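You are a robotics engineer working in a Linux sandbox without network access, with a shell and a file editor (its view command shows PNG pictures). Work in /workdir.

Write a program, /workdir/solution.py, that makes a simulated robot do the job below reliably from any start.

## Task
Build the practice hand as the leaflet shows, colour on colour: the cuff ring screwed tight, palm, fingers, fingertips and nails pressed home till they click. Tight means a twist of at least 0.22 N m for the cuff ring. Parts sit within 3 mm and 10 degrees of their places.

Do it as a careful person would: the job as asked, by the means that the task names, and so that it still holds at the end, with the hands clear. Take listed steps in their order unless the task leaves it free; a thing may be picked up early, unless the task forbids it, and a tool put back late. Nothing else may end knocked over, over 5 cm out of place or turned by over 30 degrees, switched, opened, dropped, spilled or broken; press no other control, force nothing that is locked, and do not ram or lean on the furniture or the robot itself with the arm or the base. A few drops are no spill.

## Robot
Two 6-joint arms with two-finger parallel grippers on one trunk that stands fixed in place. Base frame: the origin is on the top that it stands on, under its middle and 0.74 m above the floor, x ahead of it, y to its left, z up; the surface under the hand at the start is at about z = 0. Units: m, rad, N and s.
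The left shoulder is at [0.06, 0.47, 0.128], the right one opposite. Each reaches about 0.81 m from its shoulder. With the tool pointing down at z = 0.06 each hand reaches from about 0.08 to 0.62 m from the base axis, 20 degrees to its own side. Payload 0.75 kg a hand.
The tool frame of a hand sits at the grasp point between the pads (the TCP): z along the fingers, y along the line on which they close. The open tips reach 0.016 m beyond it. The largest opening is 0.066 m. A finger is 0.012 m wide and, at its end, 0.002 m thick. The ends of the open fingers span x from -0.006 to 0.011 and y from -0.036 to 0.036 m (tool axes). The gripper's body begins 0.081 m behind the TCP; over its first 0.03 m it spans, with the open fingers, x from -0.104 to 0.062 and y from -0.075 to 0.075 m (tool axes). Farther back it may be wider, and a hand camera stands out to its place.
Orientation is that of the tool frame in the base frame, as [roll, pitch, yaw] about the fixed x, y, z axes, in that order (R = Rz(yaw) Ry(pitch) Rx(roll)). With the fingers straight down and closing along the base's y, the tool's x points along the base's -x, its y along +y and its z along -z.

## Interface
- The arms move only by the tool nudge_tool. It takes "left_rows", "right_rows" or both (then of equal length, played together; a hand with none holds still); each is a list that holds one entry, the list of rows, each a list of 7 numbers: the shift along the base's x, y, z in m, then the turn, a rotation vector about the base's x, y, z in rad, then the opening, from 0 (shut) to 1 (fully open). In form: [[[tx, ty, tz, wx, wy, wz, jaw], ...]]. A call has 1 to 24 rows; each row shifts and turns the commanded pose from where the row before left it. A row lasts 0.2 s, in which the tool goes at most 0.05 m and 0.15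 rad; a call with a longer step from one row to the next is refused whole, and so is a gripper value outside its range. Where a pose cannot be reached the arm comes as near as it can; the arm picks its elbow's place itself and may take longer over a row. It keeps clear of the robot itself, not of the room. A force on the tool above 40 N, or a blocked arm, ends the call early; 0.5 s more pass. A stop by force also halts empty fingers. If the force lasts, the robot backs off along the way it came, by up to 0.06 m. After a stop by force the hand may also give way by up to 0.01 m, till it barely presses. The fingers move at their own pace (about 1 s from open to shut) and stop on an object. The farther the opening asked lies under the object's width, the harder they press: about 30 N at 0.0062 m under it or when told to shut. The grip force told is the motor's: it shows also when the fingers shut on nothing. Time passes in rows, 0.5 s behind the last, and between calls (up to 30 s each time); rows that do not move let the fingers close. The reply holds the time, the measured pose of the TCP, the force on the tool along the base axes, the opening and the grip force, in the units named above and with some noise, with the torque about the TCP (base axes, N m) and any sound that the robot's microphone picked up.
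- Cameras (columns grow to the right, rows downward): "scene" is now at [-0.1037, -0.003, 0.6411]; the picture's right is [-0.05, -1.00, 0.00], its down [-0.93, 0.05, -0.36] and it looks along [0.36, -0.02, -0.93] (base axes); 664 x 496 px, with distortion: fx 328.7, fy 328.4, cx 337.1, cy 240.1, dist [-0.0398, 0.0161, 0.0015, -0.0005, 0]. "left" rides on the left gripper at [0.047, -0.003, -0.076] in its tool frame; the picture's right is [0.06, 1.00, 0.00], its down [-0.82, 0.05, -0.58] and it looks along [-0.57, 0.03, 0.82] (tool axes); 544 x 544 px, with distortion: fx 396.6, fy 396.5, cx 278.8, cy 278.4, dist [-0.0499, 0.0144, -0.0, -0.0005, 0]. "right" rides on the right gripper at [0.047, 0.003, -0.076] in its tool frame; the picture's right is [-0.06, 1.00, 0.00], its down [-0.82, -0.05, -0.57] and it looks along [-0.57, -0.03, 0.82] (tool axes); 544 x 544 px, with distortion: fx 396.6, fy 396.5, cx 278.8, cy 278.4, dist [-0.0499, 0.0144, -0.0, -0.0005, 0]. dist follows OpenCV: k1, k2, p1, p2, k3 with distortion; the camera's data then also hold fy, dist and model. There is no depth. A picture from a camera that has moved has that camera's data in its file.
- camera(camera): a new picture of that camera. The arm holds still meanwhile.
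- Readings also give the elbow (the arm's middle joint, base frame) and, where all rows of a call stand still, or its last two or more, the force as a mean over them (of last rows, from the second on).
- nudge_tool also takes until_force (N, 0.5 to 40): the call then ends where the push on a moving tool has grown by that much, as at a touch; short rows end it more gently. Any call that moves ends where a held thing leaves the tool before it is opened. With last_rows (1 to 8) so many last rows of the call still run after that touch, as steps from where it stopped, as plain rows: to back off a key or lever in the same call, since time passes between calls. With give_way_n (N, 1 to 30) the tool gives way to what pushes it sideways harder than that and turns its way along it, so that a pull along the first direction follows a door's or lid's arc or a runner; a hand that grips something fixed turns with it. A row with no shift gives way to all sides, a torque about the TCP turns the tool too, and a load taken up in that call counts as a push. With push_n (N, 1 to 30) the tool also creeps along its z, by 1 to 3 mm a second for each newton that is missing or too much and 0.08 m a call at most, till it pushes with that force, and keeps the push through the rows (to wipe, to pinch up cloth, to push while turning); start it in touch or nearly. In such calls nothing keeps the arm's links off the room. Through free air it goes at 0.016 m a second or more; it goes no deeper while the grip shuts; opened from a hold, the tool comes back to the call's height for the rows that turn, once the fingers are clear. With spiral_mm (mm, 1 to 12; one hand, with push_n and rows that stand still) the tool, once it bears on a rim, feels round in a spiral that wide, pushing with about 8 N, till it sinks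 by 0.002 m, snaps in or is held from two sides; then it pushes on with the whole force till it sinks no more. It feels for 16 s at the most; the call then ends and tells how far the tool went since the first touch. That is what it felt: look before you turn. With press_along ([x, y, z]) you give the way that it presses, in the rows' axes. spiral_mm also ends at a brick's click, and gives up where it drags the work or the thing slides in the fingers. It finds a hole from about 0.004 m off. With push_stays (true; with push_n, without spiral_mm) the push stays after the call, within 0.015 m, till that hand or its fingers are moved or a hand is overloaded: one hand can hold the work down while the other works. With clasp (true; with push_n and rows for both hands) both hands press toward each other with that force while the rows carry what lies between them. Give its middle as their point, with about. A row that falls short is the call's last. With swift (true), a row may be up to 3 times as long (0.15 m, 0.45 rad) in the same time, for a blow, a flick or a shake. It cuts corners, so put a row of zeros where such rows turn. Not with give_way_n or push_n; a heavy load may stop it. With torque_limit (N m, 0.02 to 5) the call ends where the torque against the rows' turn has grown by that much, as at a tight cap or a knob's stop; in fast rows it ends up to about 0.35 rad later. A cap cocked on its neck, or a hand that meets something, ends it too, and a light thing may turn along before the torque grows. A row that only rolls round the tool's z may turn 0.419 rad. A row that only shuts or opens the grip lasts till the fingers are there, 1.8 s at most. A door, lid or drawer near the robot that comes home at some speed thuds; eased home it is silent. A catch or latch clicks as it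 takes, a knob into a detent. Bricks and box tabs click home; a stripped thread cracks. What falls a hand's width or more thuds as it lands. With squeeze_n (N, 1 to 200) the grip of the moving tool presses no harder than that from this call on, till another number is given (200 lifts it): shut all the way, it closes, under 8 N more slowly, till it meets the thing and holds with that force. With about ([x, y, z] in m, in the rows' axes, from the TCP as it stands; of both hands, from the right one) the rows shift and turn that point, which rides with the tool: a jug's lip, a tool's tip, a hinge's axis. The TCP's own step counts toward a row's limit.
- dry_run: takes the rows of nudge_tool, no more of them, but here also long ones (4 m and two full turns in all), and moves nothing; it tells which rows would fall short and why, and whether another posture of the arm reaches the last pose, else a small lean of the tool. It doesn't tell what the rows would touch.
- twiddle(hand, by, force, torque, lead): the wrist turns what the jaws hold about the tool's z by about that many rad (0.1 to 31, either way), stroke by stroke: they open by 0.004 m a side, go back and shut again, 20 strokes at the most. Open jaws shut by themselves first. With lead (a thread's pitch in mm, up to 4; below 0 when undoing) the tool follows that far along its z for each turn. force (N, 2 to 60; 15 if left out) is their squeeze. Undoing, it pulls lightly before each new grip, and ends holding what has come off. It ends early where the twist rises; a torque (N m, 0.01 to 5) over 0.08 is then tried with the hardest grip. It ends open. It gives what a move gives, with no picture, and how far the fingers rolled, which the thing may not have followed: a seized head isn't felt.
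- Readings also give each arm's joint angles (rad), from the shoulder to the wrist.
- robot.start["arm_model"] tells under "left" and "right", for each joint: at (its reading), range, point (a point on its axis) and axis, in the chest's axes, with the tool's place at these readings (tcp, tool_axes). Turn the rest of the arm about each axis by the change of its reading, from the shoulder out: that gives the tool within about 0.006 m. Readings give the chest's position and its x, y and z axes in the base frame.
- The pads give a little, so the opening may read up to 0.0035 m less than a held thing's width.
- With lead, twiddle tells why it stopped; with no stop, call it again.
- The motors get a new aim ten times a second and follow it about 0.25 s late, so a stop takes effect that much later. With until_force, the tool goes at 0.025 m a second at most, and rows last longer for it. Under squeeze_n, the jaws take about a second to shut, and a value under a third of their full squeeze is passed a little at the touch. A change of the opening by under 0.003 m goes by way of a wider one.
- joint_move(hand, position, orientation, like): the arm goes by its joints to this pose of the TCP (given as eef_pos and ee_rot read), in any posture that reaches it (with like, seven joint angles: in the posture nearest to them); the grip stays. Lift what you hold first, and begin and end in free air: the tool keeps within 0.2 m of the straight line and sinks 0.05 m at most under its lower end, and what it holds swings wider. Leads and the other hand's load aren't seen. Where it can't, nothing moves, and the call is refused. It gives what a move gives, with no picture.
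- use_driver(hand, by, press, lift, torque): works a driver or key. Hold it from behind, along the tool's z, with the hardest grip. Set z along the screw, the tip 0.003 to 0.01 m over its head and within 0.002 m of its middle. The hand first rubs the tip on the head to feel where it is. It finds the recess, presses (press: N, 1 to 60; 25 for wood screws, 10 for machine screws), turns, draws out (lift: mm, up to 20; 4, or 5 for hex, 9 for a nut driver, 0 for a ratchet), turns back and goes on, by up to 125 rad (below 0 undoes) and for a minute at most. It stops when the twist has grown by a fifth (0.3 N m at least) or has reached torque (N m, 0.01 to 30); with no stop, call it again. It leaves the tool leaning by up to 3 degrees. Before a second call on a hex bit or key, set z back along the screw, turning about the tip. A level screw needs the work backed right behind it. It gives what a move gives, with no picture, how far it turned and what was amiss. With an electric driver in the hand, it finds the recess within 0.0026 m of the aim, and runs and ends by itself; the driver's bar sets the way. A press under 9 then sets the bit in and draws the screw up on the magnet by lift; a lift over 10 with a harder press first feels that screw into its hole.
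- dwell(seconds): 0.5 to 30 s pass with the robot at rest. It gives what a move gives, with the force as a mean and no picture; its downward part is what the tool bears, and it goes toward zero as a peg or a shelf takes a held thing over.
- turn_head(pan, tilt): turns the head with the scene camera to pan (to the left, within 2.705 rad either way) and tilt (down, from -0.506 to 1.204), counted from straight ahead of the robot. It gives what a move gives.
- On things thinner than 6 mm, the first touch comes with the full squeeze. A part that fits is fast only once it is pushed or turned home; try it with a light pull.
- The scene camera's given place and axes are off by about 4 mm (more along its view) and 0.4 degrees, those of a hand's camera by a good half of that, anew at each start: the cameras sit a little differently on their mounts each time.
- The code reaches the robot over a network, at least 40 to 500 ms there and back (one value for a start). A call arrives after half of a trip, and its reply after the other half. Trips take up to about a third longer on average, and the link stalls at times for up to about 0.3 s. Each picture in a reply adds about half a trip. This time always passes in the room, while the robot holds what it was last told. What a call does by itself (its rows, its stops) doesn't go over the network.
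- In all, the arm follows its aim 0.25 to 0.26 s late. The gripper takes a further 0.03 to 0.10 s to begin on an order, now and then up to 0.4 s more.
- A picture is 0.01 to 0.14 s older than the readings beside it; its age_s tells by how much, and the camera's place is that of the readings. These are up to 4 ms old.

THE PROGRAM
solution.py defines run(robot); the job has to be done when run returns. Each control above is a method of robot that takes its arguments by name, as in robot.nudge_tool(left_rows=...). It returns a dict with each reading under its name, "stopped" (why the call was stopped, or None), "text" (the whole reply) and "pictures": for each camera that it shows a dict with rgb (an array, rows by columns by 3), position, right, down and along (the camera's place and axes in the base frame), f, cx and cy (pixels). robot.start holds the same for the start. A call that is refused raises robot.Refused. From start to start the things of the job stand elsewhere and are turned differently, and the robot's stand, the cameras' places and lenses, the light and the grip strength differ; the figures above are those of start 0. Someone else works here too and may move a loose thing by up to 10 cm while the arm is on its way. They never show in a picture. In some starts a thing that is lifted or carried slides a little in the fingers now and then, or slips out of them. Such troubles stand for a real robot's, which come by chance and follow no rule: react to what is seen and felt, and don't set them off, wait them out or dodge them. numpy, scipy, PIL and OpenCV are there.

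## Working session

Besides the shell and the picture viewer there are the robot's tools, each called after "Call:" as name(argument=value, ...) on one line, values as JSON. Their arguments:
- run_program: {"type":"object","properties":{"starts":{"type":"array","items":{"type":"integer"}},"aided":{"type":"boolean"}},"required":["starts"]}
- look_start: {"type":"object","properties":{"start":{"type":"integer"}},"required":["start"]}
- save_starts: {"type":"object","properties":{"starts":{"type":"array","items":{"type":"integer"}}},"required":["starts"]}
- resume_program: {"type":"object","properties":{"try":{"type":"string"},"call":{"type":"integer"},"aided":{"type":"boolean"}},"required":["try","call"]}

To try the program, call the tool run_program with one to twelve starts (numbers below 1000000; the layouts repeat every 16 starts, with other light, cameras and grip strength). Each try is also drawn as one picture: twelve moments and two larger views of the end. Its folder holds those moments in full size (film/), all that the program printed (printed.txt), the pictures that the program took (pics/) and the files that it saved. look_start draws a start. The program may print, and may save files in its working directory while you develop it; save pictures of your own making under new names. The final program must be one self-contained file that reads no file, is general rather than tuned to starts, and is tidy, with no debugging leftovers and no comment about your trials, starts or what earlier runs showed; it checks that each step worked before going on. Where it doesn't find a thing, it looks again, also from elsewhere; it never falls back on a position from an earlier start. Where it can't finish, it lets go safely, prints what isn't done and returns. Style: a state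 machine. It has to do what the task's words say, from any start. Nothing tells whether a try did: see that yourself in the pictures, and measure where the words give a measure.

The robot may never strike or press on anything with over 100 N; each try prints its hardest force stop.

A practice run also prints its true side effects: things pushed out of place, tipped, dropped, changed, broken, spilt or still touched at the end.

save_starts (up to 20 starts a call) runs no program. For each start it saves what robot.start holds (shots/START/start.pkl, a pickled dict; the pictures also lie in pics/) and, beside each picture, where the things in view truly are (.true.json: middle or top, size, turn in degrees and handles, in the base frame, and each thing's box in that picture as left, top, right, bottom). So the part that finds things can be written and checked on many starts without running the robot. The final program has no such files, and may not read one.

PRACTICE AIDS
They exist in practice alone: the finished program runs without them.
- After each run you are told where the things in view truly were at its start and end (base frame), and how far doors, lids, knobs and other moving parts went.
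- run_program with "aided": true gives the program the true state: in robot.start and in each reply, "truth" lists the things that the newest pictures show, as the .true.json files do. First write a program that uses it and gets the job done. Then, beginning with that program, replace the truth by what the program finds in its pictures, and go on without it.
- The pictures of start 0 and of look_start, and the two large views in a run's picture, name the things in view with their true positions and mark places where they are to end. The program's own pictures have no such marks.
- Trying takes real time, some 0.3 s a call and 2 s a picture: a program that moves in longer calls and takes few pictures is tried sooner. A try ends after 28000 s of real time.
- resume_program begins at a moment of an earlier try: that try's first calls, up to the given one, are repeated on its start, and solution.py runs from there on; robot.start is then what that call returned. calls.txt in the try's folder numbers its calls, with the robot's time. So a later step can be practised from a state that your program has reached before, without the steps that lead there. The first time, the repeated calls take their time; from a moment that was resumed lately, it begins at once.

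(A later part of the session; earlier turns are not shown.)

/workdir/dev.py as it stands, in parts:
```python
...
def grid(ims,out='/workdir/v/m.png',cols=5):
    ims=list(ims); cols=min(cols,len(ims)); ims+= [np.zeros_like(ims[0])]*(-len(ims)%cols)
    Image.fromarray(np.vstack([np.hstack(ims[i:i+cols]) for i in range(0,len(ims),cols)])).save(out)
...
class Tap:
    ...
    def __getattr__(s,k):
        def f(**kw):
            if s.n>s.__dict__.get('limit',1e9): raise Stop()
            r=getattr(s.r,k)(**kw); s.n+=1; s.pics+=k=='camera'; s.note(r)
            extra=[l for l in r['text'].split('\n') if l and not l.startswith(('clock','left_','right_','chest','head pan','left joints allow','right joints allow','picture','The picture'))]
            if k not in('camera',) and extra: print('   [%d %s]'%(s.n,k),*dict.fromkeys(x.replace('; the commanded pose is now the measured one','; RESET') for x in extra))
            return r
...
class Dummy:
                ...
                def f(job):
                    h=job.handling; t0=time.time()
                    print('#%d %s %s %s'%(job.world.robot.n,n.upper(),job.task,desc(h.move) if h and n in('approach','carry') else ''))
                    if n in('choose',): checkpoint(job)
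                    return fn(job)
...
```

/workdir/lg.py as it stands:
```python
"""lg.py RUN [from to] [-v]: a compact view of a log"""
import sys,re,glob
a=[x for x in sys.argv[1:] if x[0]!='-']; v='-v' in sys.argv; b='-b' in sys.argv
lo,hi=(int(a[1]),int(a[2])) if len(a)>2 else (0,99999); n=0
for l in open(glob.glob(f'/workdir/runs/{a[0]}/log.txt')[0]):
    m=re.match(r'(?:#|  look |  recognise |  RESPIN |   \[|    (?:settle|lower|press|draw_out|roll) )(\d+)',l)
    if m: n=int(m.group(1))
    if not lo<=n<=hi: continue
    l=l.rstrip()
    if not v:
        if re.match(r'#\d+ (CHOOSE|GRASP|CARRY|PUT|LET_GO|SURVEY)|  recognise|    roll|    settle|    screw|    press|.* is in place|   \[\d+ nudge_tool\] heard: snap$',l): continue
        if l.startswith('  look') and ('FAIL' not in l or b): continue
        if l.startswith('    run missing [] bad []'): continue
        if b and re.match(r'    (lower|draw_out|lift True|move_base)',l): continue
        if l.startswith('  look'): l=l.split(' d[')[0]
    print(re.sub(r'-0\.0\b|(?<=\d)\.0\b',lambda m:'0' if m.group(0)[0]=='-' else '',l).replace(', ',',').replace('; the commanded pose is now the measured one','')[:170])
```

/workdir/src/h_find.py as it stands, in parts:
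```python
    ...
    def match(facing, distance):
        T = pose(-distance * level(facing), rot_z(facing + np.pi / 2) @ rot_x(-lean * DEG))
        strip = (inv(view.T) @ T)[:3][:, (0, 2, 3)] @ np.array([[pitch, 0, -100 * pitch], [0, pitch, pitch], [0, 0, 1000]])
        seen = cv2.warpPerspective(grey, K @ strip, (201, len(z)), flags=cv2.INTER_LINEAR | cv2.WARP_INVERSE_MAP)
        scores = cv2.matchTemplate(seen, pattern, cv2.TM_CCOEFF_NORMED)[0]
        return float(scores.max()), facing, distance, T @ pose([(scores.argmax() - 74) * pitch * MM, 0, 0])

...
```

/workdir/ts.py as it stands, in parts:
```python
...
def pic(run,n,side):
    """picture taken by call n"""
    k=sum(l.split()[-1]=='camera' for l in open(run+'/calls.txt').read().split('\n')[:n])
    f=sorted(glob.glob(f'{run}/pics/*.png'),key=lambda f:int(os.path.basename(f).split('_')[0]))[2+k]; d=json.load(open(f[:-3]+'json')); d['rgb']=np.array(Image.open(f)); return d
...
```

View /workdir/v/m.png

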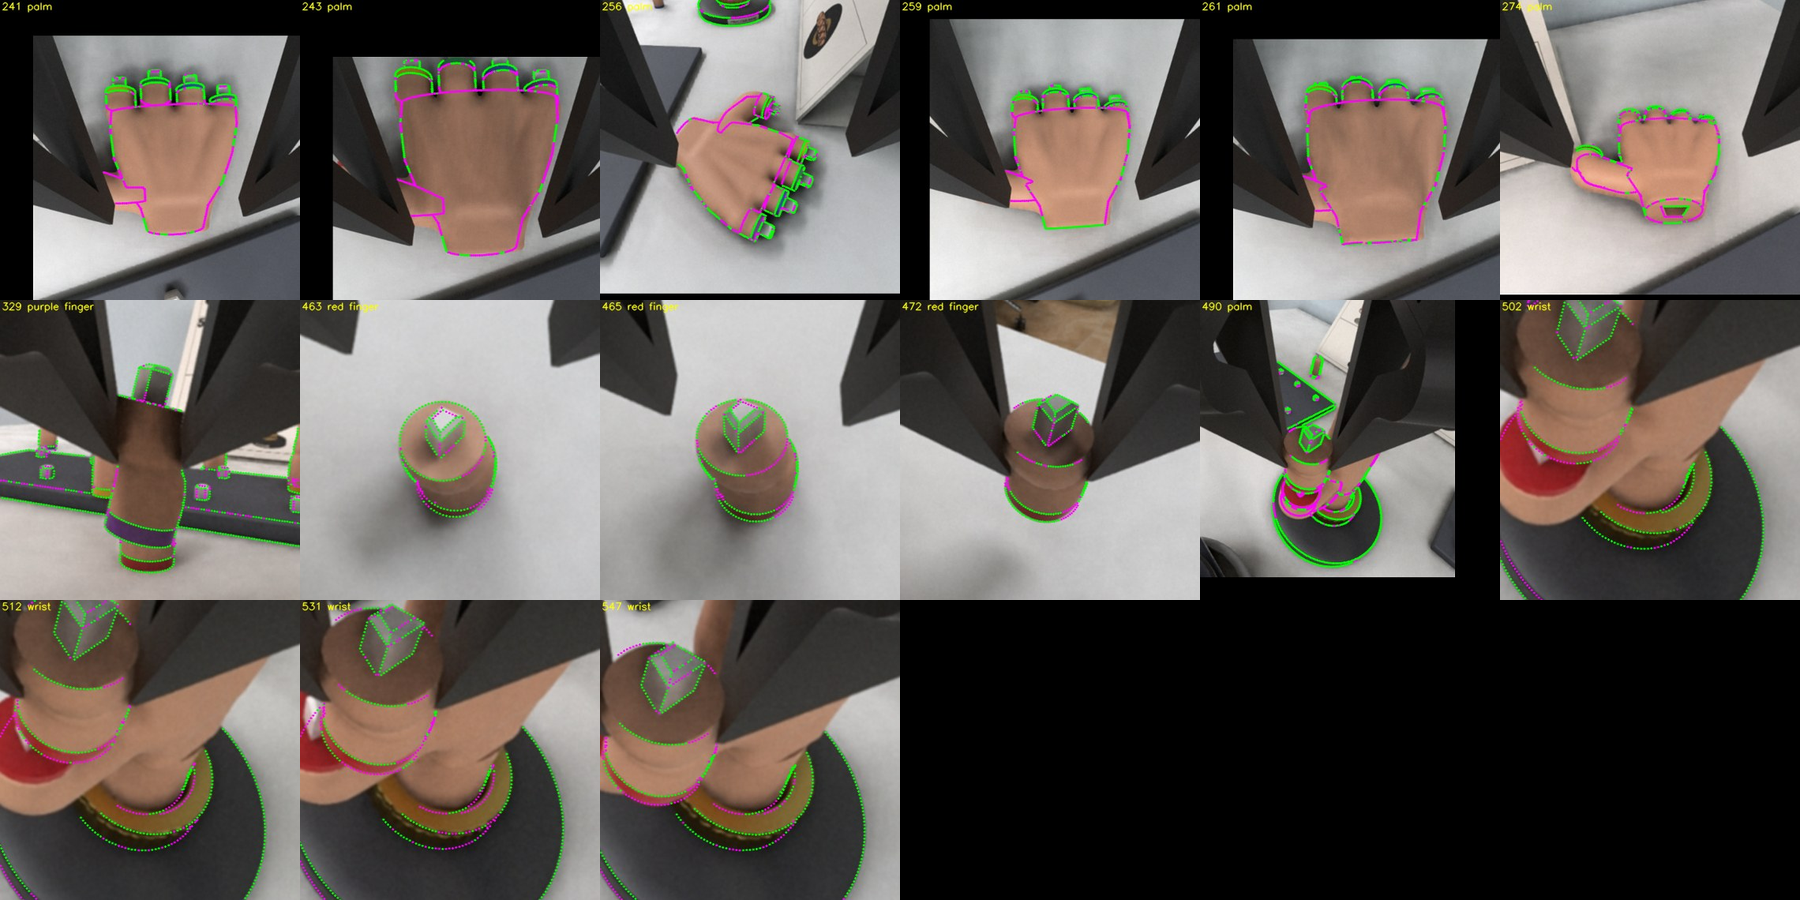

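```bash
cd /workdir; python3 lg.py 031_start5 -b | uniq | cut -c1-130; echo ======; python3 lg.py 031_start3 -b | uniq | cut -c1-130
```

```text
#0 READY finding the parts
  RESPIN 9 base [   0.01   -0.07   -0.05    0.06    0.07 -157.62]
#70 TURN_BASE finding the parts
#88 APPROACH the wrist l 0.4 L12 b180
    let_go TRUE wrist [0,0,0,-1] tilt 0
#128 APPROACH the ring r 11.3 L0 b90 ->(0.29,0.03)
    let_go TRUE ring [16,-152,-19,76] tilt 0
#152 APPROACH the ring r 2.9 L0 b190
    let_go TRUE ring [0,0,4,77] tilt 0
#187 SCREW the ring
#209 SCREW the ring
#233 SCREW the ring
   [247 nudge_tool] stopped in row 6 (right hand): the torque grew by the amount asked; RESET
#257 APPROACH the palm r 0 L0 b0
    let_go TRUE palm [-1,2,0,-1] tilt 0
#289 APPROACH the purple finger l 5.6 L24 b230 ->(0.30,0.06)
    lift False in hand [0.5,0.3,-6.1,1.9,-5.2,9.9] w15.8
the purple finger: the purple finger does not go in
#409 RECOVER the purple finger
    let_go no truth
#421 APPROACH the red finger l 0.7 L12 b180
    let_go TRUE red finger [-2,2,0,-1] tilt 0
#452 APPROACH the blue finger r 7.1 L60 b90 ->(0.05,-0.16)
    let_go TRUE blue finger [-208,71,-158,-13] tilt 0
#479 APPROACH the blue finger r 0.9 L12 b0
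    let_go TRUE blue finger [-2,0,0,-1] tilt 0
#514 APPROACH the yellow finger r 1.4 L24 b330
    let_go TRUE yellow finger [-2,1,0,-2] tilt 0
#542 APPROACH the purple finger l 2.7 L45 b170
#546 APPROACH the purple finger l 1.2 L24 b170
    let_go no truth
#586 APPROACH the green finger l 16.1 L-15 b100 ->(0.26,0.00)
    let_go TRUE green finger [-2,-123,-162,65] tilt 0
#608 APPROACH the green finger l 0.8 L12 b180
    let_go TRUE green finger [-2,1,0,-1] tilt 0
#642 APPROACH the purple tip r 6.5 L24 b130 ->(0.05,-0.15)
    let_go no truth
#667 APPROACH the purple tip r 2 L12 b0
    let_go no truth
#694 APPROACH the blue tip r 1.6 L35 b350
    let_go TRUE blue tip [-2,1,1,0] tilt 0
#727 APPROACH the green tip l 5.5 L12 b0 ->(0.27,0.06)
    let_go TRUE green tip [61,-132,-207,-15] tilt 0
#751 APPROACH the yellow tip l 1.6 L12 b180
    let_go TRUE yellow tip [-1,1,1,-2] tilt 0
#779 APPROACH the green tip l 1 L12 b180
    let_go TRUE green tip [-1,1,1,-10] tilt 0
#809 APPROACH the red tip r 4.4 L55 b70
  RESPIN 826 red tip [ -0.1   -0.12   0.04   0.62   1.06 133.41]
    lift False in hand [0.4,-0.3,-0.6,-109.6,0.8,-76.6] w19.5
the red tip: the red tip does not go in
#920 RECOVER the red tip
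    let_go TRUE red tip [-215,62,-140,170] tilt 0
#932 APPROACH the red tip r 1.2 L12 b0
  RESPIN 935 red tip [  -0.21   -0.06    0.42   -0.07    0.24 -113.86]
#935 APPROACH the red tip r 1.6 L24 b340
    let_go TRUE red tip [-1,2,1,-2] tilt 0
#968 APPROACH the purple nail r 1.7 L16 b0
======
#0 READY finding the parts
  RESPIN 9 base [  -0.03   -0.02    0.03    0.08    0.01 -122.6 ]
    run missing [] bad [('blue finger',[-6.8,2.5,-0.7],1,0),('blue tip',[-7,1.9,-0.7],0,0),('red finger',[-5.5,4.9,-0.5],1,0)]
#76 TURN_BASE finding the parts
#92 APPROACH the wrist l 0.3 L12 b180
    let_go TRUE wrist [0,0,0,0] tilt 0
#124 APPROACH the ring r 11.5 L0 b70 ->(0.11,0.09)
    let_go TRUE ring [45,173,-19,-85] tilt 0
#148 APPROACH the ring r 3.8 L0 b60
    let_go TRUE ring [0,0,4,175] tilt 0
#181 SCREW the ring
#204 SCREW the ring
#230 SCREW the ring
   [246 nudge_tool] stopped in row 7 (right hand): the torque grew by the amount asked; RESET
#256 APPROACH the palm r 0.6 L24 b0
    let_go TRUE palm [-1,1,0,0] tilt 0
#299 APPROACH the purple finger l 5.3 L60 b180
   [324 nudge_tool] heard: pop
    let_go no truth
#328 APPROACH the red finger l 0.8 L12 b180
    let_go TRUE red finger [-1,0,0,0] tilt 0
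#360 APPROACH the green finger l 10.6 L66 b280
the green finger: the palm is not where it was
#377 RECOVER the green finger
    let_go TRUE green finger [-34,140,-162,-98] tilt 0
#391 APPROACH the blue finger l 1 L12 b180
    let_go TRUE blue finger [-1,0,0,0] tilt 0
#418 APPROACH the yellow finger l 1.1 L12 b160
    let_go TRUE yellow finger [-1,0,0,-1] tilt 0
#448 APPROACH the green finger l 0.7 L12 b180
    let_go TRUE green finger [-1,0,0,0] tilt 0
#480 APPROACH the purple tip l 6.2 L35 b230
the purple tip: the purple tip is not where it was
#483 RECOVER the purple tip
    run missing [] bad [('base',[-4.9,1.6,-6.3],1,0),('blue tip',[-7.2,0.1,-0.6],-1,0),('wrist',[-5,1.1,-6.2],1,0)]
#516 APPROACH the purple tip l 2 L0 b0
    let_go no truth
#543 APPROACH the red tip l 1.8 L12 b180
the red tip: the left arm finds no free way
#558 RECOVER the red tip
    let_go TRUE red tip [175,233,-140,12] tilt 0
#570 APPROACH the blue tip l 1.4 L12 b170
    let_go TRUE blue tip [-1,-1,1,-1] tilt 0
#601 APPROACH the yellow tip l 1.4 L24 b180
    let_go TRUE yellow tip [-1,0,1,-1] tilt 0
#631 APPROACH the green tip l 1.2 L12 b180
    let_go TRUE green tip [-1,0,1,-1] tilt 0
#658 APPROACH the red tip r 3.8 L55 b30
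    let_go TRUE red tip [-1,0,1,0] tilt 0
#691 APPROACH the blue nail r 9.2 L55 b270 ->(-0.10,-0.03)
    let_go TRUE blue nail [-167,15,-208,13] tilt 0
#746 APPROACH the blue nail r 0.5 L24 b0
the blue nail: the blue nail does not go in
#879 RECOVER the blue nail
   [881 nudge_tool] stops so far: 1,the hardest at 49 N stopped in row 6 (right hand): the force on the tool passed its limit at 4
the blue nail: the right arm was stopped: stopped in row 6 (right hand): the force on the tool passed its limit at 49 N (the readi
#881 RECOVER the blue nail
   [882 nudge_tool] stops so far: 1,the hardest at 49 N
   [883 nudge_tool] stops so far: 1,the hardest at 49 N
   [884 nudge_tool] stops so far: 1,the hardest at 49 N
   [885 nudge_tool] stops so far: 1,the hardest at 49 N
   [886 nudge_tool] heard: thud stops so far: 1,the hardest at 49 N
   [887 nudge_tool] stops so far: 1,the hardest at 49 N
   [888 nudge_tool] stops so far: 1,the hardest at 49 N
   [889 joint_move] stops so far: 1,the hardest at 49 N
   [890 nudge_tool] stops so far: 1,the hardest at 49 N
   [892 nudge_tool] stops so far: 1,the hardest at 49 N
   [893 nudge_tool] stops so far: 1,the hardest at 49 N
   [895 nudge_tool] stops so far: 1,the hardest at 49 N
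   [896 nudge_tool] stops so far: 1,the hardest at 49 N
   [898 nudge_tool] stops so far: 1,the hardest at 49 N
   [900 nudge_tool] stops so far: 1,the hardest at 49 N
   [902 nudge_tool] stops so far: 1,the hardest at 49 N
    run missing [] bad [('base',[-6.8,2.4,-6.3],1,0),('blue finger',[-7.6,3.1,-5.1],0,0),('blue tip',[-7.5,2.2,-0.8],1,0),('green 
#903 APPROACH the purple nail r 2.6 L24 b0
   [904 joint_move] stops so far: 1,the hardest at 49 N
   [905 nudge_tool] stops so far: 1,the hardest at 49 N
   [907 nudge_tool] stops so far: 1,the hardest at 49 N
   [909 nudge_tool] stops so far: 1,the hardest at 49 N
   [910 nudge_tool] stops so far: 1,the hardest at 49 N
   [911 nudge_tool] stops so far: 1,the hardest at 49 N
   [912 nudge_tool] stops so far: 1,the hardest at 49 N
   [913 nudge_tool] stops so far: 1,the hardest at 49 N
   [914 nudge_tool] stops so far: 1,the hardest at 49 N
   [915 nudge_tool] stops so far: 1,the hardest at 49 N
   [916 nudge_tool] stops so far: 1,the hardest at 49 N
the purple nail: the right arm finds no free way
#917 RECOVER the purple nail
   [918 nudge_tool] stops so far: 1,the hardest at 49 N
   [919 nudge_tool] stops so far: 1,the hardest at 49 N
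   [921 nudge_tool] stops so far: 1,the hardest at 49 N
   [923 nudge_tool] stops so far: 1,the hardest at 49 N
   [924 nudge_tool] stops so far: 1,the hardest at 49 N
   [925 nudge_tool] stops so far: 1,the hardest at 49 N
   [926 nudge_tool] stops so far: 1,the hardest at 49 N
   [927 nudge_tool] stops so far: 1,the hardest at 49 N
   [928 nudge_tool] stops so far: 1,the hardest at 49 N
   [929 nudge_tool] stops so far: 1,the hardest at 49 N
   [930 nudge_tool] stops so far: 1,the hardest at 49 N
   [931 nudge_tool] stops so far: 1,the hardest at 49 N
   [932 nudge_tool] stops so far: 1,the hardest at 49 N
   [933 nudge_tool] stops so far: 1,the hardest at 49 N
   [934 nudge_tool] stops so far: 1,the hardest at 49 N
   [936 nudge_tool] stops so far: 1,the hardest at 49 N
   [937 nudge_tool] stops so far: 1,the hardest at 49 N
   [938 nudge_tool] stops so far: 1,the hardest at 49 N
   [939 nudge_tool] stops so far: 1,the hardest at 49 N
   [940 nudge_tool] stops so far: 1,the hardest at 49 N
   [941 nudge_tool] stops so far: 1,the hardest at 49 N
   [942 nudge_tool] stops so far: 1,the hardest at 49 N
   [943 nudge_tool] stops so far: 1,the hardest at 49 N
   [944 nudge_tool] stops so far: 1,the hardest at 49 N
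   [946 nudge_tool] stops so far: 1,the hardest at 49 N
   [947 nudge_tool] stops so far: 1,the hardest at 49 N
   [948 nudge_tool] stops so far: 1,the hardest at 49 N
   [949 nudge_tool] stops so far: 1,the hardest at 49 N
   [950 nudge_tool] stops so far: 1,the hardest at 49 N
   [951 nudge_tool] stops so far: 1,the hardest at 49 N
   [952 nudge_tool] stops so far: 1,the hardest at 49 N
   [953 nudge_tool] stops so far: 1,the hardest at 49 N
   [954 nudge_tool] stops so far: 1,the hardest at 49 N
   [955 nudge_tool] stops so far: 1,the hardest at 49 N
    let_go no truth
#956 APPROACH the purple nail r 5.1 L24 b0
   [957 joint_move] stops so far: 1,the hardest at 49 N
   [958 nudge_tool] stops so far: 1,the hardest at 49 N
   [960 nudge_tool] stops so far: 1,the hardest at 49 N
   [962 nudge_tool] stops so far: 1,the hardest at 49 N
   [963 nudge_tool] stops so far: 1,the hardest at 49 N
   [964 nudge_tool] stops so far: 1,the hardest at 49 N
   [965 nudge_tool] stops so far: 1,the hardest at 49 N
   [966 nudge_tool] stops so far: 1,the hardest at 49 N
   [967 nudge_tool] stops so far: 1,the hardest at 49 N
   [969 nudge_tool] stops so far: 1,the hardest at 49 N
   [970 nudge_tool] stops so far: 1,the hardest at 49 N
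   [972 nudge_tool] heard: snap stops so far: 1,the hardest at 49 N
   [974 nudge_tool] stops so far: 1,the hardest at 49 N
   [975 nudge_tool] stops so far: 1,the hardest at 49 N
   [976 nudge_tool] stops so far: 1,the hardest at 49 N
   [977 nudge_tool] stops so far: 1,the hardest at 49 N
   [978 nudge_tool] stops so far: 1,the hardest at 49 N
   [979 nudge_tool] stops so far: 1,the hardest at 49 N
   [980 nudge_tool] stops so far: 1,the hardest at 49 N
   [981 nudge_tool] heard: thud stops so far: 1,the hardest at 49 N
   [982 nudge_tool] stops so far: 1,the hardest at 49 N
   [983 nudge_tool] stops so far: 1,the hardest at 49 N
the purple nail: the purple nail is not where it was
#984 RECOVER the purple nail
   [985 nudge_tool] stops so far: 1,the hardest at 49 N
   [986 nudge_tool] stops so far: 1,the hardest at 49 N
   [987 nudge_tool] stops so far: 1,the hardest at 49 N
   [988 nudge_tool] stops so far: 1,the hardest at 49 N
   [990 nudge_tool] stops so far: 1,the hardest at 49 N
   [992 nudge_tool] stops so far: 1,the hardest at 49 N
   [994 nudge_tool] stops so far: 1,the hardest at 49 N
   [995 nudge_tool] stops so far: 1,the hardest at 49 N
   [997 nudge_tool] stops so far: 1,the hardest at 49 N
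   [998 nudge_tool] stops so far: 1,the hardest at 49 N
   [999 nudge_tool] stops so far: 1,the hardest at 49 N
   [1001 nudge_tool] stops so far: 1,the hardest at 49 N
```

```bash
cd /workdir; python3 - <<'EOF'
s=open('lg.py').read()
s=s.replace("    l=l.rstrip()\n","    l=re.sub(r' ?stops so far: \\d+, the hardest at \\d+ N','',l.rstrip())\n    if re.match(r'   \\[\\d+ \\w+\\]$',l): continue\n")
open('lg.py','w').write(s)
s=open('dev.py').read()
s=s.replace("'picture','The picture'))]","'picture','The picture','stops so far'))]")
open('dev.py','w').write(s)
EOF
python3 lg.py 031_start5 289 335 -v | cut -c1-150;  python3 lg.py 031_start9 345 360 -v | cut -c1-150;  python3 lg.py 031_start0 459 480 -v | cut -c1-150; cat ts.py | head -20
```

```text
  look 289 r ok |palm m0.73 n478 d[0.2,-0.5,0.5,0.1,0,0.1]
    let_go TRUE palm [-1,2,0,-1] tilt 0
the palm is in place
#289 CHOOSE the palm
#289 APPROACH the purple finger l 5.6 L24 b230 ->(0.30,0.06)
  look 294 l ok |purple finger m0.77 n196 d[0,-0.1,0.1,0,-0.1,-0.5]
  look 294 l ok |purple finger m0.75 n197 d[0.1,0,0.1,0,0,-0.1]
#294 GRASP the purple finger
  look 296 l ok |purple finger m0.79 n239 d[0.1,-0.1,0.2,0,0,0.1]
    settle 299 [0.4,-0.7,-0.1]
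  look 303 l FAIL |purple finger m0.37 n160 d[0,0,0,0,0,0]
  look 303 l FAIL |purple finger m0.37 n168 d[0,0,0,0,0,0]
  look 303 l ok |purple finger m0.39 n174 d[2.5,-1.9,4.8,0.9,5.6,-8.9]
  look 303 l ok |purple finger m0.39 n177 d[0,0,0,-0.2,0.2,-1]
    lift False in hand [0.5,0.3,-6.1,1.9,-5.2,9.9] w15.8
#303 CARRY the purple finger l 2.6 L24 b240
  look 306 l ok |purple finger m0.44 n155 d[-0.1,0.1,0.1,-0.1,-0.2,-0.1]
  look 306 l ok |purple finger m0.45 n149 d[0,0,0.1,0,-0.1,-0.1] |palm m0.80 n454 d[0.3,-0.8,0.4,0,0,0]
#306 PUT the purple finger
  look 308 l ok |purple finger m0.47 n146 d[-0.1,0.1,0.1,0.3,0.3,-0.5]
  look 308 l ok |purple finger m0.47 n146 d[0,0,0,0,0,-0.2] |palm m0.81 n366 d[0,-0.1,0,0,0,0]
    settle 314 [-1.4,-1.3,1.5]
    lower 315 off [-1.9,1.3,12.8,-0.1,0.8,-0.2] F [-1,-2,12] w15.8
    draw_out 316 off [0.4,0.4,18.8,0,0.3,0] F [-1,0,-4] w15.8
  look 318 l ok |purple finger m0.44 n145 d[-0.1,0.1,0,0.4,0.3,-0.1]
  look 318 l ok |purple finger m0.43 n149 d[0,0,0,0.1,0,0] |palm m0.80 n377 d[0,0,0,0,0,0]
    settle 324 [0.3,-0.4,1.8]
    lower 325 off [-1.1,-0.7,12.9,-0.3,0.6,-0.1] F [0,0,13] w15.8
    draw_out 326 off [-0.3,0.2,19,-0.1,0.1,-0.2] F [1,1,-3] w15.8
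  look 328 l ok |purple finger m0.44 n150 d[-0.1,0.1,0.1,0.4,0.4,-0.1]
  look 328 l ok |purple finger m0.44 n147 d[0,0,0,0.1,0,-0.1] |palm m0.81 n392 d[0,0,0,0,0,0]
    settle 334 [0.3,-0.8,1.7]
    lower 335 off [-1.1,-0.6,13.1,0,0.5,0] F [0,0,11] w15.8
    draw_out 335 off [-1.1,-0.6,13.1,0,0.5,0] F [0,0,11] w15.8
  look 345 r ok |yellow finger m0.78 n229 d[-0.9,0,0,0,0.1,0]
    let_go TRUE yellow finger [-2,0,0,0] tilt 0
the yellow finger is in place
#345 CHOOSE the yellow finger
#345 APPROACH the purple finger r 2.1 L24 b230
  look 348 r ok |purple finger m0.77 n198 d[-2.3,-1,-0.7,0,0.1,1.1]
  look 348 r ok |purple finger m0.77 n200 d[0,0,0,0,0,0.1]
#348 GRASP the purple finger
  look 350 r ok |purple finger m0.79 n240 d[-0.6,0.2,0.3,0.1,0,-0.1]
    settle 353 [-0.3,-0.4,-0.9]
  look 357 r FAIL |purple finger m0.31 n164 d[0,0,0,0,0,0]
  look 357 r ok |purple finger m0.40 n159 d[-1.5,-0.8,3.5,3.3,2.7,-0.5]
  look 357 r ok |purple finger m0.42 n156 d[-0.1,-0.1,0.2,0.2,0.1,-0.4]
    lift True in hand [0.6,1,-4.1,-3.3,-1.9,2.3] w15.6
#357 CARRY the purple finger r 2.1 L24 b230
  look 359 r FAIL |purple finger m0.37 n159 d[0,0,0,0,0,0]
  look 359 r FAIL |purple finger m0.35 n163 d[0,0,0,0,0,0]
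  look 359 r FAIL |purple finger m0.37 n169 d[0,0,0,0,0,0]
the purple finger: the purple finger is not where it was
#359 RECOVER the purple finger
    draw_out 360 off [-0.7,-0.2,31.2,-0.1,0.2,0.2] F [1,2,2] w15.6
#360 CARRY the purple finger r 5.9 L24 b230 ->(0.35,-0.18)
  look 459 l ok |yellow finger m0.81 n193 d[0,-0.2,0,-0.1,0,-0.1]
    let_go TRUE yellow finger [-1,-1,0,-1] tilt 0
the yellow finger is in place
#459 CHOOSE the yellow finger
#459 APPROACH the red finger l 3.1 L12 b40
  look 463 l ok |red finger m0.69 n198 d[-0.5,0.2,-0.1,0,0,-0.2]
  look 463 l ok |red finger m0.70 n197 d[0,0,-0.1,0,0,0]
#463 GRASP the red finger
  look 465 l ok |red finger m0.69 n231 d[0.1,-0.1,0.1,0,0,0]
    settle 468 [0.5,0,0.5]
  look 472 l FAIL |red finger m0.30 n174 d[0,0,0,0,0,0]
  look 472 l FAIL |red finger m0.27 n178 d[0,0,0,0,0,0]
  look 472 l ok |red finger m0.63 n167 d[-0.2,-2.1,1.2,-8.9,-4.3,1]
  look 472 l ok |red finger m0.63 n169 d[0,0,0,0,0,0]
    lift True in hand [-1.1,1.5,1,-9.4,-0.4,1.4] w19.7
#472 CARRY the red finger l 3.1 L12 b40
  look 475 l ok |red finger m0.70 n160 d[0.1,0.1,-0.4,0.7,-0.4,-0.7]
  look 475 l ok |red finger m0.72 n160 d[0,0,-0.1,0.1,0,-0.4] |palm m0.79 n118 d[0,0,0,0,0,-0.1]
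#477 PUT the red finger
  look 479 l ok |red finger m0.72 n142 d[0,0,-0.1,0.1,0.1,-0.4]
  look 479 l ok |red finger m0.72 n140 d[0,0,0,0.1,0,-0.2] |palm m0.74 n75 d[0,0,0,0,0,0]
from dev import *
def pic(run,n,side):
    """picture taken by call n"""
    k=sum(l.split()[-1]=='camera' for l in open(run+'/calls.txt').read().split('\n')[:n])
    f=sorted(glob.glob(f'{run}/pics/*.png'),key=lambda f:int(os.path.basename(f).split('_')[0]))[2+k]; d=json.load(open(f[:-3]+'json')); d['rgb']=np.array(Image.open(f)); return d
if __name__=='__main__':
  out=[]
  for run in sorted(glob.glob('runs/02[68]_*'))[int(sys.argv[1])::2]:
    if not os.path.exists(run+'/world.pkl') or run.endswith('14'): continue
    w,_,tr=pickle.load(open(run+'/world.pkl','rb'))
    for l in open(run+'/log.txt'):
        m=re.match(r'  look (\d+) (\w) ok \|(\w+ (tip|finger))',l)
        if not m or m[3] not in tr or tr[m[3]]['tilt']>10: continue
        v=scene_view(pic(run,int(m[1]),m[2])); name=m[3]; t=Body(shape_of(name),w[name].place)
        sh,sc=slide(v,[t],[t],70); p=carry(t.T,t.shape.middle); t.T=shifted(t.T,v.on_plane(v.project(p)+sh,p[2])[0]-p)
        fit(v,[t],[v.carrier,t],covariance([1e-6]*6+[.008,.008,.008,.05,.05,.05]),(9,6,4,3,2,2))
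        if t.match<.55: continue
        middle=pose(t.shape.middle*(1,1,0)); rows=[]
        for T in t.T@middle@pose(turn=rot_z(SPINS))@inv(middle):
            b=Body(t.shape,T); fit(v,[b],[v.carrier,b],covariance([1e-6]*6+[.008,.008,.0015,DEG,DEG,20*DEG]),(9,6,4,3,2,2))
```

```bash
cd /workdir; sed -n '1,296p' src/c_see.py
```

```text
# ---------------------------------------------------------------- pictures

# For each stuff: hue (degrees in the log-colour plane), its tolerance, least and most
# colourfulness, least and most brightness against the table.
LOOKS = np.array([
    (0, 999, -9, 9, -9, 9),          # any
    (-38, 19, 0.16, 1.15, 0.1, 9),   # skin
    (0, 999, -9, 0.2, 0.33, 9),      # white
    (0, 999, -9, 0.28, -9, 0.6),     # dark
    (0, 999, -9, 0.22, -9, 9),       # metal
    (0, 999, -9, 9, -9, 0.55),       # hole
    (3, 22, 0.36, 9, -9, 9),         # red
    (-78, 18, 0.46, 9, 0.1, 9),      # yellow
    (-150, 38, 0.2, 9, -9, 9),       # green
    (122, 38, 0.24, 9, -9, 9),       # blue
    (54, 28, 0.26, 9, -9, 9),        # purple
    (-76, 18, 0.3, 9, -9, 9),        # gold
    (0, 999, -9, 0.28, -9, 0.4),     # jaw
], np.float32)


GAMMA = 2.0


def ramp(x, width):
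    return np.clip(0.5 + x / width, 0, 1)


def camera_pose(picture):
    axes = np.column_stack([picture[k] for k in ("right", "down", "along")])
    return pose(picture["position"], Rotation.from_matrix(axes).as_matrix())


class View:
    """One picture, white-balanced. Its camera has the pose eye on a carrier."""

    def __init__(self, picture, carrier, eye):
        self.carrier, self.eye = carrier, eye
        self.f = np.array([picture["f"], picture.get("fy", picture["f"])])
        self.centre = np.array([picture["cx"], picture["cy"]])
        self.dist = np.array(picture.get("dist", np.zeros(5)), float)
        rgb = np.asarray(picture["rgb"], np.float32)[..., :3]
        self.size = np.array(rgb.shape[1::-1])
        sample = rgb[::4, ::4].reshape(-1, 3) + 1
        pale = sample[(sample.max(1) < 1.22 * sample.min(1)) & (sample.max(1) < 252)]
        bright = pale[pale.sum(1) >= 0.8 * np.percentile(pale.sum(1), 92)] if len(pale) > 200 else sample
        self.white = np.median(bright, axis=0)
        self.rgb = cv2.GaussianBlur(rgb * (200 / self.white).astype(np.float32), (0, 0), 0.6)
        self.masks = {}

    @property
    def T(self):
        return self.carrier.T @ self.eye

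    def pixels(self, points):
        """Where points in the camera's frame show."""
        x, y = (points[:, :2] / np.maximum(points[:, 2:], 0.01)).T
        k1, k2, p1, p2 = self.dist[:4]
        r = np.minimum(x * x + y * y, 2.0)
        k = 1 + k1 * r + k2 * r * r
        return self.centre + self.f * np.c_[x * k + 2 * p1 * x * y + p2 * (r + 2 * x * x),
                                            y * k + 2 * p2 * x * y + p1 * (r + 2 * y * y)]

    def project(self, points):
        return self.pixels(carry(inv(self.T), np.atleast_2d(points)))

    def rays(self, pixels):
        K = np.array([[self.f[0], 0, self.centre[0]], [0, self.f[1], self.centre[1]], [0, 0, 1]])
        xy = cv2.undistortPoints(np.array(pixels, float).reshape(-1, 1, 2), K, self.dist)[:, 0]
        rays = np.c_[xy, np.ones(len(xy))] @ self.T[:3, :3].T
        return rays / norm(rays)[:, None]

    def on_plane(self, pixels, z):
        rays = self.rays(pixels)
        return self.T[:3, 3] + rays * ((z - self.T[2, 3]) / np.minimum(rays[:, 2:], -0.02))

    def mask(self, stuff):
        if stuff not in self.masks:
            if "traits" not in self.masks:
                self.masks["traits"] = traits(self.rgb)
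            self.masks[stuff] = likeness(self.masks["traits"], LOOKS[stuff])
        return self.masks[stuff]


def traits(rgb):
    logs = np.log(np.maximum(rgb, 0) + 8)
    a, b = logs[..., 0] - logs[..., 1], logs[..., 2] - logs[..., 1]
    return np.degrees(np.arctan2(b, a)), np.hypot(a, b), rgb.mean(-1) / 200


def likeness(seen, look):
    hue, strength, light = seen
    off = np.abs((hue - look[0] + 180) % 360 - 180)
    return (ramp(look[1] - off, 10) * ramp(strength - look[2], 0.12) * ramp(look[3] - strength, 0.15)
            * ramp(light - look[4], 0.12) * ramp(look[5] - light, 0.2))


class Body:
    """A shape at a pose: in the base frame, or in the frame of what it is on (a body or a hand)."""

    def __init__(self, shape, T, on=None):
        self.shape, self.T, self.on = shape, T, on
        self.mute = False
        self.match = self.seen = 0.0

    @property
    def place(self):
        return self.T if self.on is None else self.on.place @ self.T

    def chain(self):
        return [self] + ([] if self.on is None else self.on.chain())

    def shift(self, step):
        self.T = nudged(self.T, step)


class Drawing:
    """The bodies as the view should show them, painted far to near."""

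    def __init__(self, view, bodies):
        clouds, rows, count = [], [], 0
        for b, body in enumerate(bodies):
            s, T = body.shape, inv(view.T) @ body.place
            eye = inv(T)[:3, 3]
            cloud = carry(T, s.points)
            facing = ((eye - s.points[s.start]) * s.normal).sum(1) >= 0
            shown = facing & (np.minimum.reduceat(cloud[:, 2], s.start) > 0.012)
            far = np.abs(s.height - eye[2]) - (s.stuff == JAW)
            rows.append(np.c_[far, s.start + count, s.end + count, s.stuff, s.surface_of + 1000 * b,
                              s.trust * (not body.mute), np.full(len(far), b)][shown])
            clouds.append(cloud)
            count += len(cloud)
        self.cloud = np.concatenate(clouds)
        self.first = np.cumsum([0] + [len(c) for c in clouds])
        self.uv = np.clip(view.pixels(self.cloud), -1500, 2000).astype(np.float32)
        rows = np.concatenate(rows)
        rows = np.r_[[[9, 0, 0, ANY, -1, 0, -1]], rows[np.argsort(-rows[:, 0], kind="stable")]]
        self.stuff, self.surface, self.body = rows[:, [3, 4, 6]].T.astype(int)
        self.trust = rows[:, 5]
        self.ranks = np.zeros(view.size[::-1], np.uint16)
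        self.hulls = []
        fixed = np.round(self.uv * 16).astype(np.int32)
        for rank, (start, end) in enumerate(rows[1:, 1:3].astype(int).tolist(), 1):
            hull = cv2.convexHull(self.uv[start:end], returnPoints=False)[:, 0] + start
            cv2.fillConvexPoly(self.ranks, fixed[hull], rank, 8, 4)
            if self.trust[rank] > 0 and len(hull) > 2:
                self.hulls.append((rank, hull))

    def rank_at(self, uv):
        u, v = np.round(uv).astype(int).T
        return self.ranks[np.clip(v, 0, self.ranks.shape[0] - 1), np.clip(u, 0, self.ranks.shape[1] - 1)]

    def edges(self, pitch=3.0):
        """Points along the visible edges, with their outward normals and the stuff on both sides."""
        if not self.hulls:
            return None
        a = np.concatenate([h for _, h in self.hulls])
        sizes = np.array([len(h) for _, h in self.hulls])
        following = np.arange(1, len(a) + 1)
        following[np.cumsum(sizes) - 1] -= sizes
        b, rank = a[following], np.repeat([r for r, _ in self.hulls], sizes)
        along = (self.uv[b] - self.uv[a]).astype(float)
        length = norm(along) + 1e-9
        reach = np.cumsum(length)
        at = np.arange(pitch / 2, reach[-1], pitch)
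        k = np.searchsorted(reach, at)
        t = (1 - (reach[k] - at) / length[k])[:, None]
        a, b, rank = a[k], b[k], rank[k]
        uv = self.uv[a] + t * along[k]
        normal = along[k][:, ::-1] * (1, -1) / length[k][:, None]
        inner, outer = self.rank_at(uv - 1.2 * normal), self.rank_at(uv + 1.6 * normal)
        keep = ((self.surface[inner] == self.surface[rank]) & (outer < rank)
                & (self.surface[outer] != self.surface[rank])
                & (self.stuff[self.rank_at(uv + 5 * normal)] != JAW)
                & (uv > 6).all(1) & (uv < np.array(self.ranks.shape[::-1]) - 7).all(1))
        a, b, t, rank, outer = a[keep], b[keep], t[keep], rank[keep], outer[keep]
        return dict(uv=uv[keep], normal=normal[keep], point=self.cloud[a] * (1 - t) + self.cloud[b] * t,
                    inside=self.stuff[rank], outside=self.stuff[outer], trust=self.trust[rank],
                    body=self.body[rank], corners=(a, b, t))


def find_edges(view, edges, reach):
    """How far along its normal each edge point truly shows (pixels), and how sure that is."""
    steps = np.arange(-reach - 3, reach + 3.1, 0.5, dtype=np.float32)
    line = edges["uv"][:, None] + steps[None, :, None] * edges["normal"][:, None]
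    side = edges["normal"][:, None, ::-1] * (1, -1)
    colours = sum(cv2.remap(view.rgb, (line + k * side).astype(np.float32), None, cv2.INTER_LINEAR,
                            borderMode=cv2.BORDER_REPLICATE) for k in (-1, 0, 1)) / 3
    n = len(steps)
    light = (np.maximum(colours, 0) / 200) ** GAMMA
    slope = norm(light[:, 7:n - 3] - light[:, 3:n - 7])
    contrast = norm(colours[:, 7:n - 3] - colours[:, 3:n - 7])[:, 1:-1]
    seen = traits(colours)
    inner = likeness(seen, LOOKS[edges["inside"]].T[..., None])
    outer = likeness(seen, LOOKS[edges["outside"]].T[..., None])
    unknown = ((edges["outside"] == ANY) & np.isin(edges["inside"], (SKIN, DARK, GOLD)))[:, None]
    outer = np.where(unknown, 1 - 0.7 * inner, outer)
    mid, before, after = slope[:, 1:-1], slope[:, :-2], slope[:, 2:]
    fits = (0.08 + 0.92 * np.maximum(inner[:, 2:n - 10], inner[:, :n - 12])) \
        * (0.08 + 0.92 * np.maximum(outer[:, 10:n - 2], outer[:, 12:]))
    score = (mid >= before) * (mid > after) * contrast ** 2 / (contrast ** 2 + 18 ** 2) * fits
    best = np.argmax(score * np.exp(-0.7 * (steps[6:-6] / reach) ** 2), axis=1)
    row = np.arange(len(best))
    mid, before, after = mid[row, best], before[row, best], after[row, best]
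    offset = steps[6:-6][best] + 0.25 * np.clip((after - before) / (2 * mid - before - after + 1e-6), -1, 1)
    return offset, score[row, best]


def pixel_gradient(view, edges):
    """Pixels along each edge's normal for a metre that its point moves in the camera's frame."""
    X = edges["point"]
    xy = X[:, :2] / X[:, 2:]
    n = edges["normal"] * view.f / X[:, 2:] * (1 + 2 * view.dist[0] * (xy ** 2).sum(1, keepdims=True))
    return np.c_[n, -(n * xy).sum(1)]


def sway_of(loose, points, moved):
    """How the points move in the base frame as the loose things do; moved says which thing carries which."""
    J = np.zeros((len(points), 3, 6 * len(loose)))
    for k, thing in enumerate(loose):
        rows, place = moved[k] != 0, thing.place
        axes = place[:3, :3] @ thing.T[:3, :3].T
        J[rows, :, 6 * k:6 * k + 3] = axes
        J[rows, :, 6 * k + 3:6 * k + 6] = np.cross(axes.T, points[rows, None] - place[:3, 3]).transpose(0, 2, 1)
        J[rows, :, 6 * k:6 * k + 6] *= moved[k][rows, None, None]
    return J


def fit(view, bodies, loose, prior, reaches, starts=None):
    """Moves the loose things till the bodies' edges lie on the picture's. The first of them carries
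    the camera; prior is their joint covariance. Gives the whole step and the new covariance.
    A body's outline may show a little stouter or slimmer than drawn: that says nothing of its distance."""
    starts = starts or [thing.T for thing in loose]
    size, extra = 6 * len(loose), 2 * len(bodies)
    moves = np.array([[thing in body.chain() for body in bodies] for thing in loose], float)
    moves[0] -= 1
    H0 = np.eye(size + extra)
    H0[:size, :size] = np.linalg.inv(prior)
    H = H0
    for body in bodies:
        body.match = body.seen = 0.0
    for reach in reaches:
        edges = Drawing(view, bodies).edges()
        if edges is None or len(edges["uv"]) < 8:
            break
        offset, score = find_edges(view, edges, reach)
        g = pixel_gradient(view, edges) @ view.T[:3, :3].T
        J = np.zeros((len(g), size + extra))
        J[:, :size] = np.einsum("ni,nij->nj", g, sway_of(loose, carry(view.T, edges["point"]), moves[:, edges["body"]]))
        skin = edges["inside"] == SKIN
        J[np.arange(len(g)), size + 2 * edges["body"] + skin] = (
            (edges["outside"] != edges["inside"]) * np.hypot(0.25, np.where(skin, 0.15, 0.04) * MM * norm(g)))
        pull = H0[:, :size] @ np.concatenate([gap(T0, thing.T) for T0, thing in zip(starts, loose)])
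        step = np.zeros(size + extra)
        for width in np.array([0.8, 0.5, 0.3, 0.3]) * reach:
            w = score * edges["trust"] / (1 + ((offset - J @ step) / width) ** 2) ** 2
            H = H0 + J.T @ (J * w[:, None])
            step = np.linalg.solve(H, pull + J.T @ (w * offset))
        for k, thing in enumerate(loose):
            thing.T = nudged(thing.T, step[6 * k:6 * k + 6])
        good = np.minimum(score / 0.4, 1) * np.exp(-0.5 * ((offset - J @ step) / 0.8) ** 2)
        plain = edges["trust"] * np.where(edges["inside"] == edges["outside"], 0.25, 1)
        for k, body in enumerate(bodies):
            rows = edges["body"] == k
            body.seen = plain[rows].sum()
            body.match = (good * plain)[rows].sum() / (body.seen + 1e-6)
    return np.concatenate([gap(thing.T, T0) for T0, thing in zip(starts, loose)]), np.linalg.inv(H)[:size, :size]


def slide(view, bodies, moving, reach):
    """The shift in the picture, up to reach pixels, that best lays the moving bodies' colours on it."""
    drawing = Drawing(view, bodies)
    stuff = drawing.stuff[drawing.ranks]
    shown = np.array([not b.mute and b in moving for b in bodies] + [False])[drawing.body][drawing.ranks]
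    if shown.sum() < 20:
        return np.zeros(2), 0.0
    x, y, w, h = cv2.boundingRect(cv2.dilate(shown.astype(np.uint8), np.ones((13, 13), np.uint8)))
    stuff, shown = stuff[y:y + h, x:x + w], shown[y:y + h, x:x + w]
    total, full = 0.0, 1e-6
    for kind in np.unique(stuff[shown]):
        if kind in (ANY, METAL, HOLE) or kind == WHITE and SKIN in stuff[shown]:
            continue
        inside = ((stuff == kind) & shown).astype(np.uint8)
        around = cv2.dilate(inside, np.ones((11, 11), np.uint8)) * (stuff != kind) * (stuff != JAW)
        core = cv2.erode(inside, np.ones((15, 15), np.uint8))
        weight = 3.0 if RED <= kind <= PURPLE else 1.0 if kind != DARK else 0.5
        pattern = weight * (inside - 0.8 * core - 0.6 * around).astype(np.float32)
        seen = cv2.copyMakeBorder(view.mask(kind), reach, reach, reach, reach, cv2.BORDER_REPLICATE)
        total = total + cv2.matchTemplate(seen[y:y + h + 2 * reach, x:x + w + 2 * reach], pattern, cv2.TM_CCORR)
        full += pattern[pattern > 0].sum()
    if np.isscalar(total):
        return np.zeros(2), 0.0
    steps = np.arange(-reach, reach + 1) / reach
    score = total / full - 0.12 * (steps[:, None] ** 2 + steps ** 2)
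    v, u = np.unravel_index(np.argmax(score), score.shape)
    return np.array([u - reach, v - reach], float), total[v, u] / full
```

```bash
cd /workdir; cat > ov.py <<'EOF'
"""ov.py RUN:n,n,n ... [-c cols] [-s size]: overlays of several runs in one sheet; a leading r shows the raw picture"""
from dev import *
from ts import pic
a=sys.argv[1:]; opt=lambda k,d:int(a[a.index(k)+1]) if k in a else d
size=opt('-s',380); ims=[]
for x in a:
    if ':' not in x: continue
    run,ns=x.split(':')
    for n in ns.split(','):
        if n[0]=='r': ims.append(np.array(Image.fromarray(pic('runs/'+run,int(n[1:]),'')['rgb'][::-1,::-1,:3].copy()).resize((size,size),Image.LANCZOS)))
        else:
            F=[f for f in sorted(glob.glob(f'runs/{run}/o_*.jpg')) if int(f[-8:-4])>=int(n)]
            ims.append(np.array(Image.open(F[0]).resize((size,size),Image.LANCZOS)))
grid(ims,cols=opt('-c',5))
EOF
python3 ov.py 031_start5:296,303,r303,308,546 031_start9:350,357,r357,379,r379 -c 5 && echo ok
```

```text
ok
```

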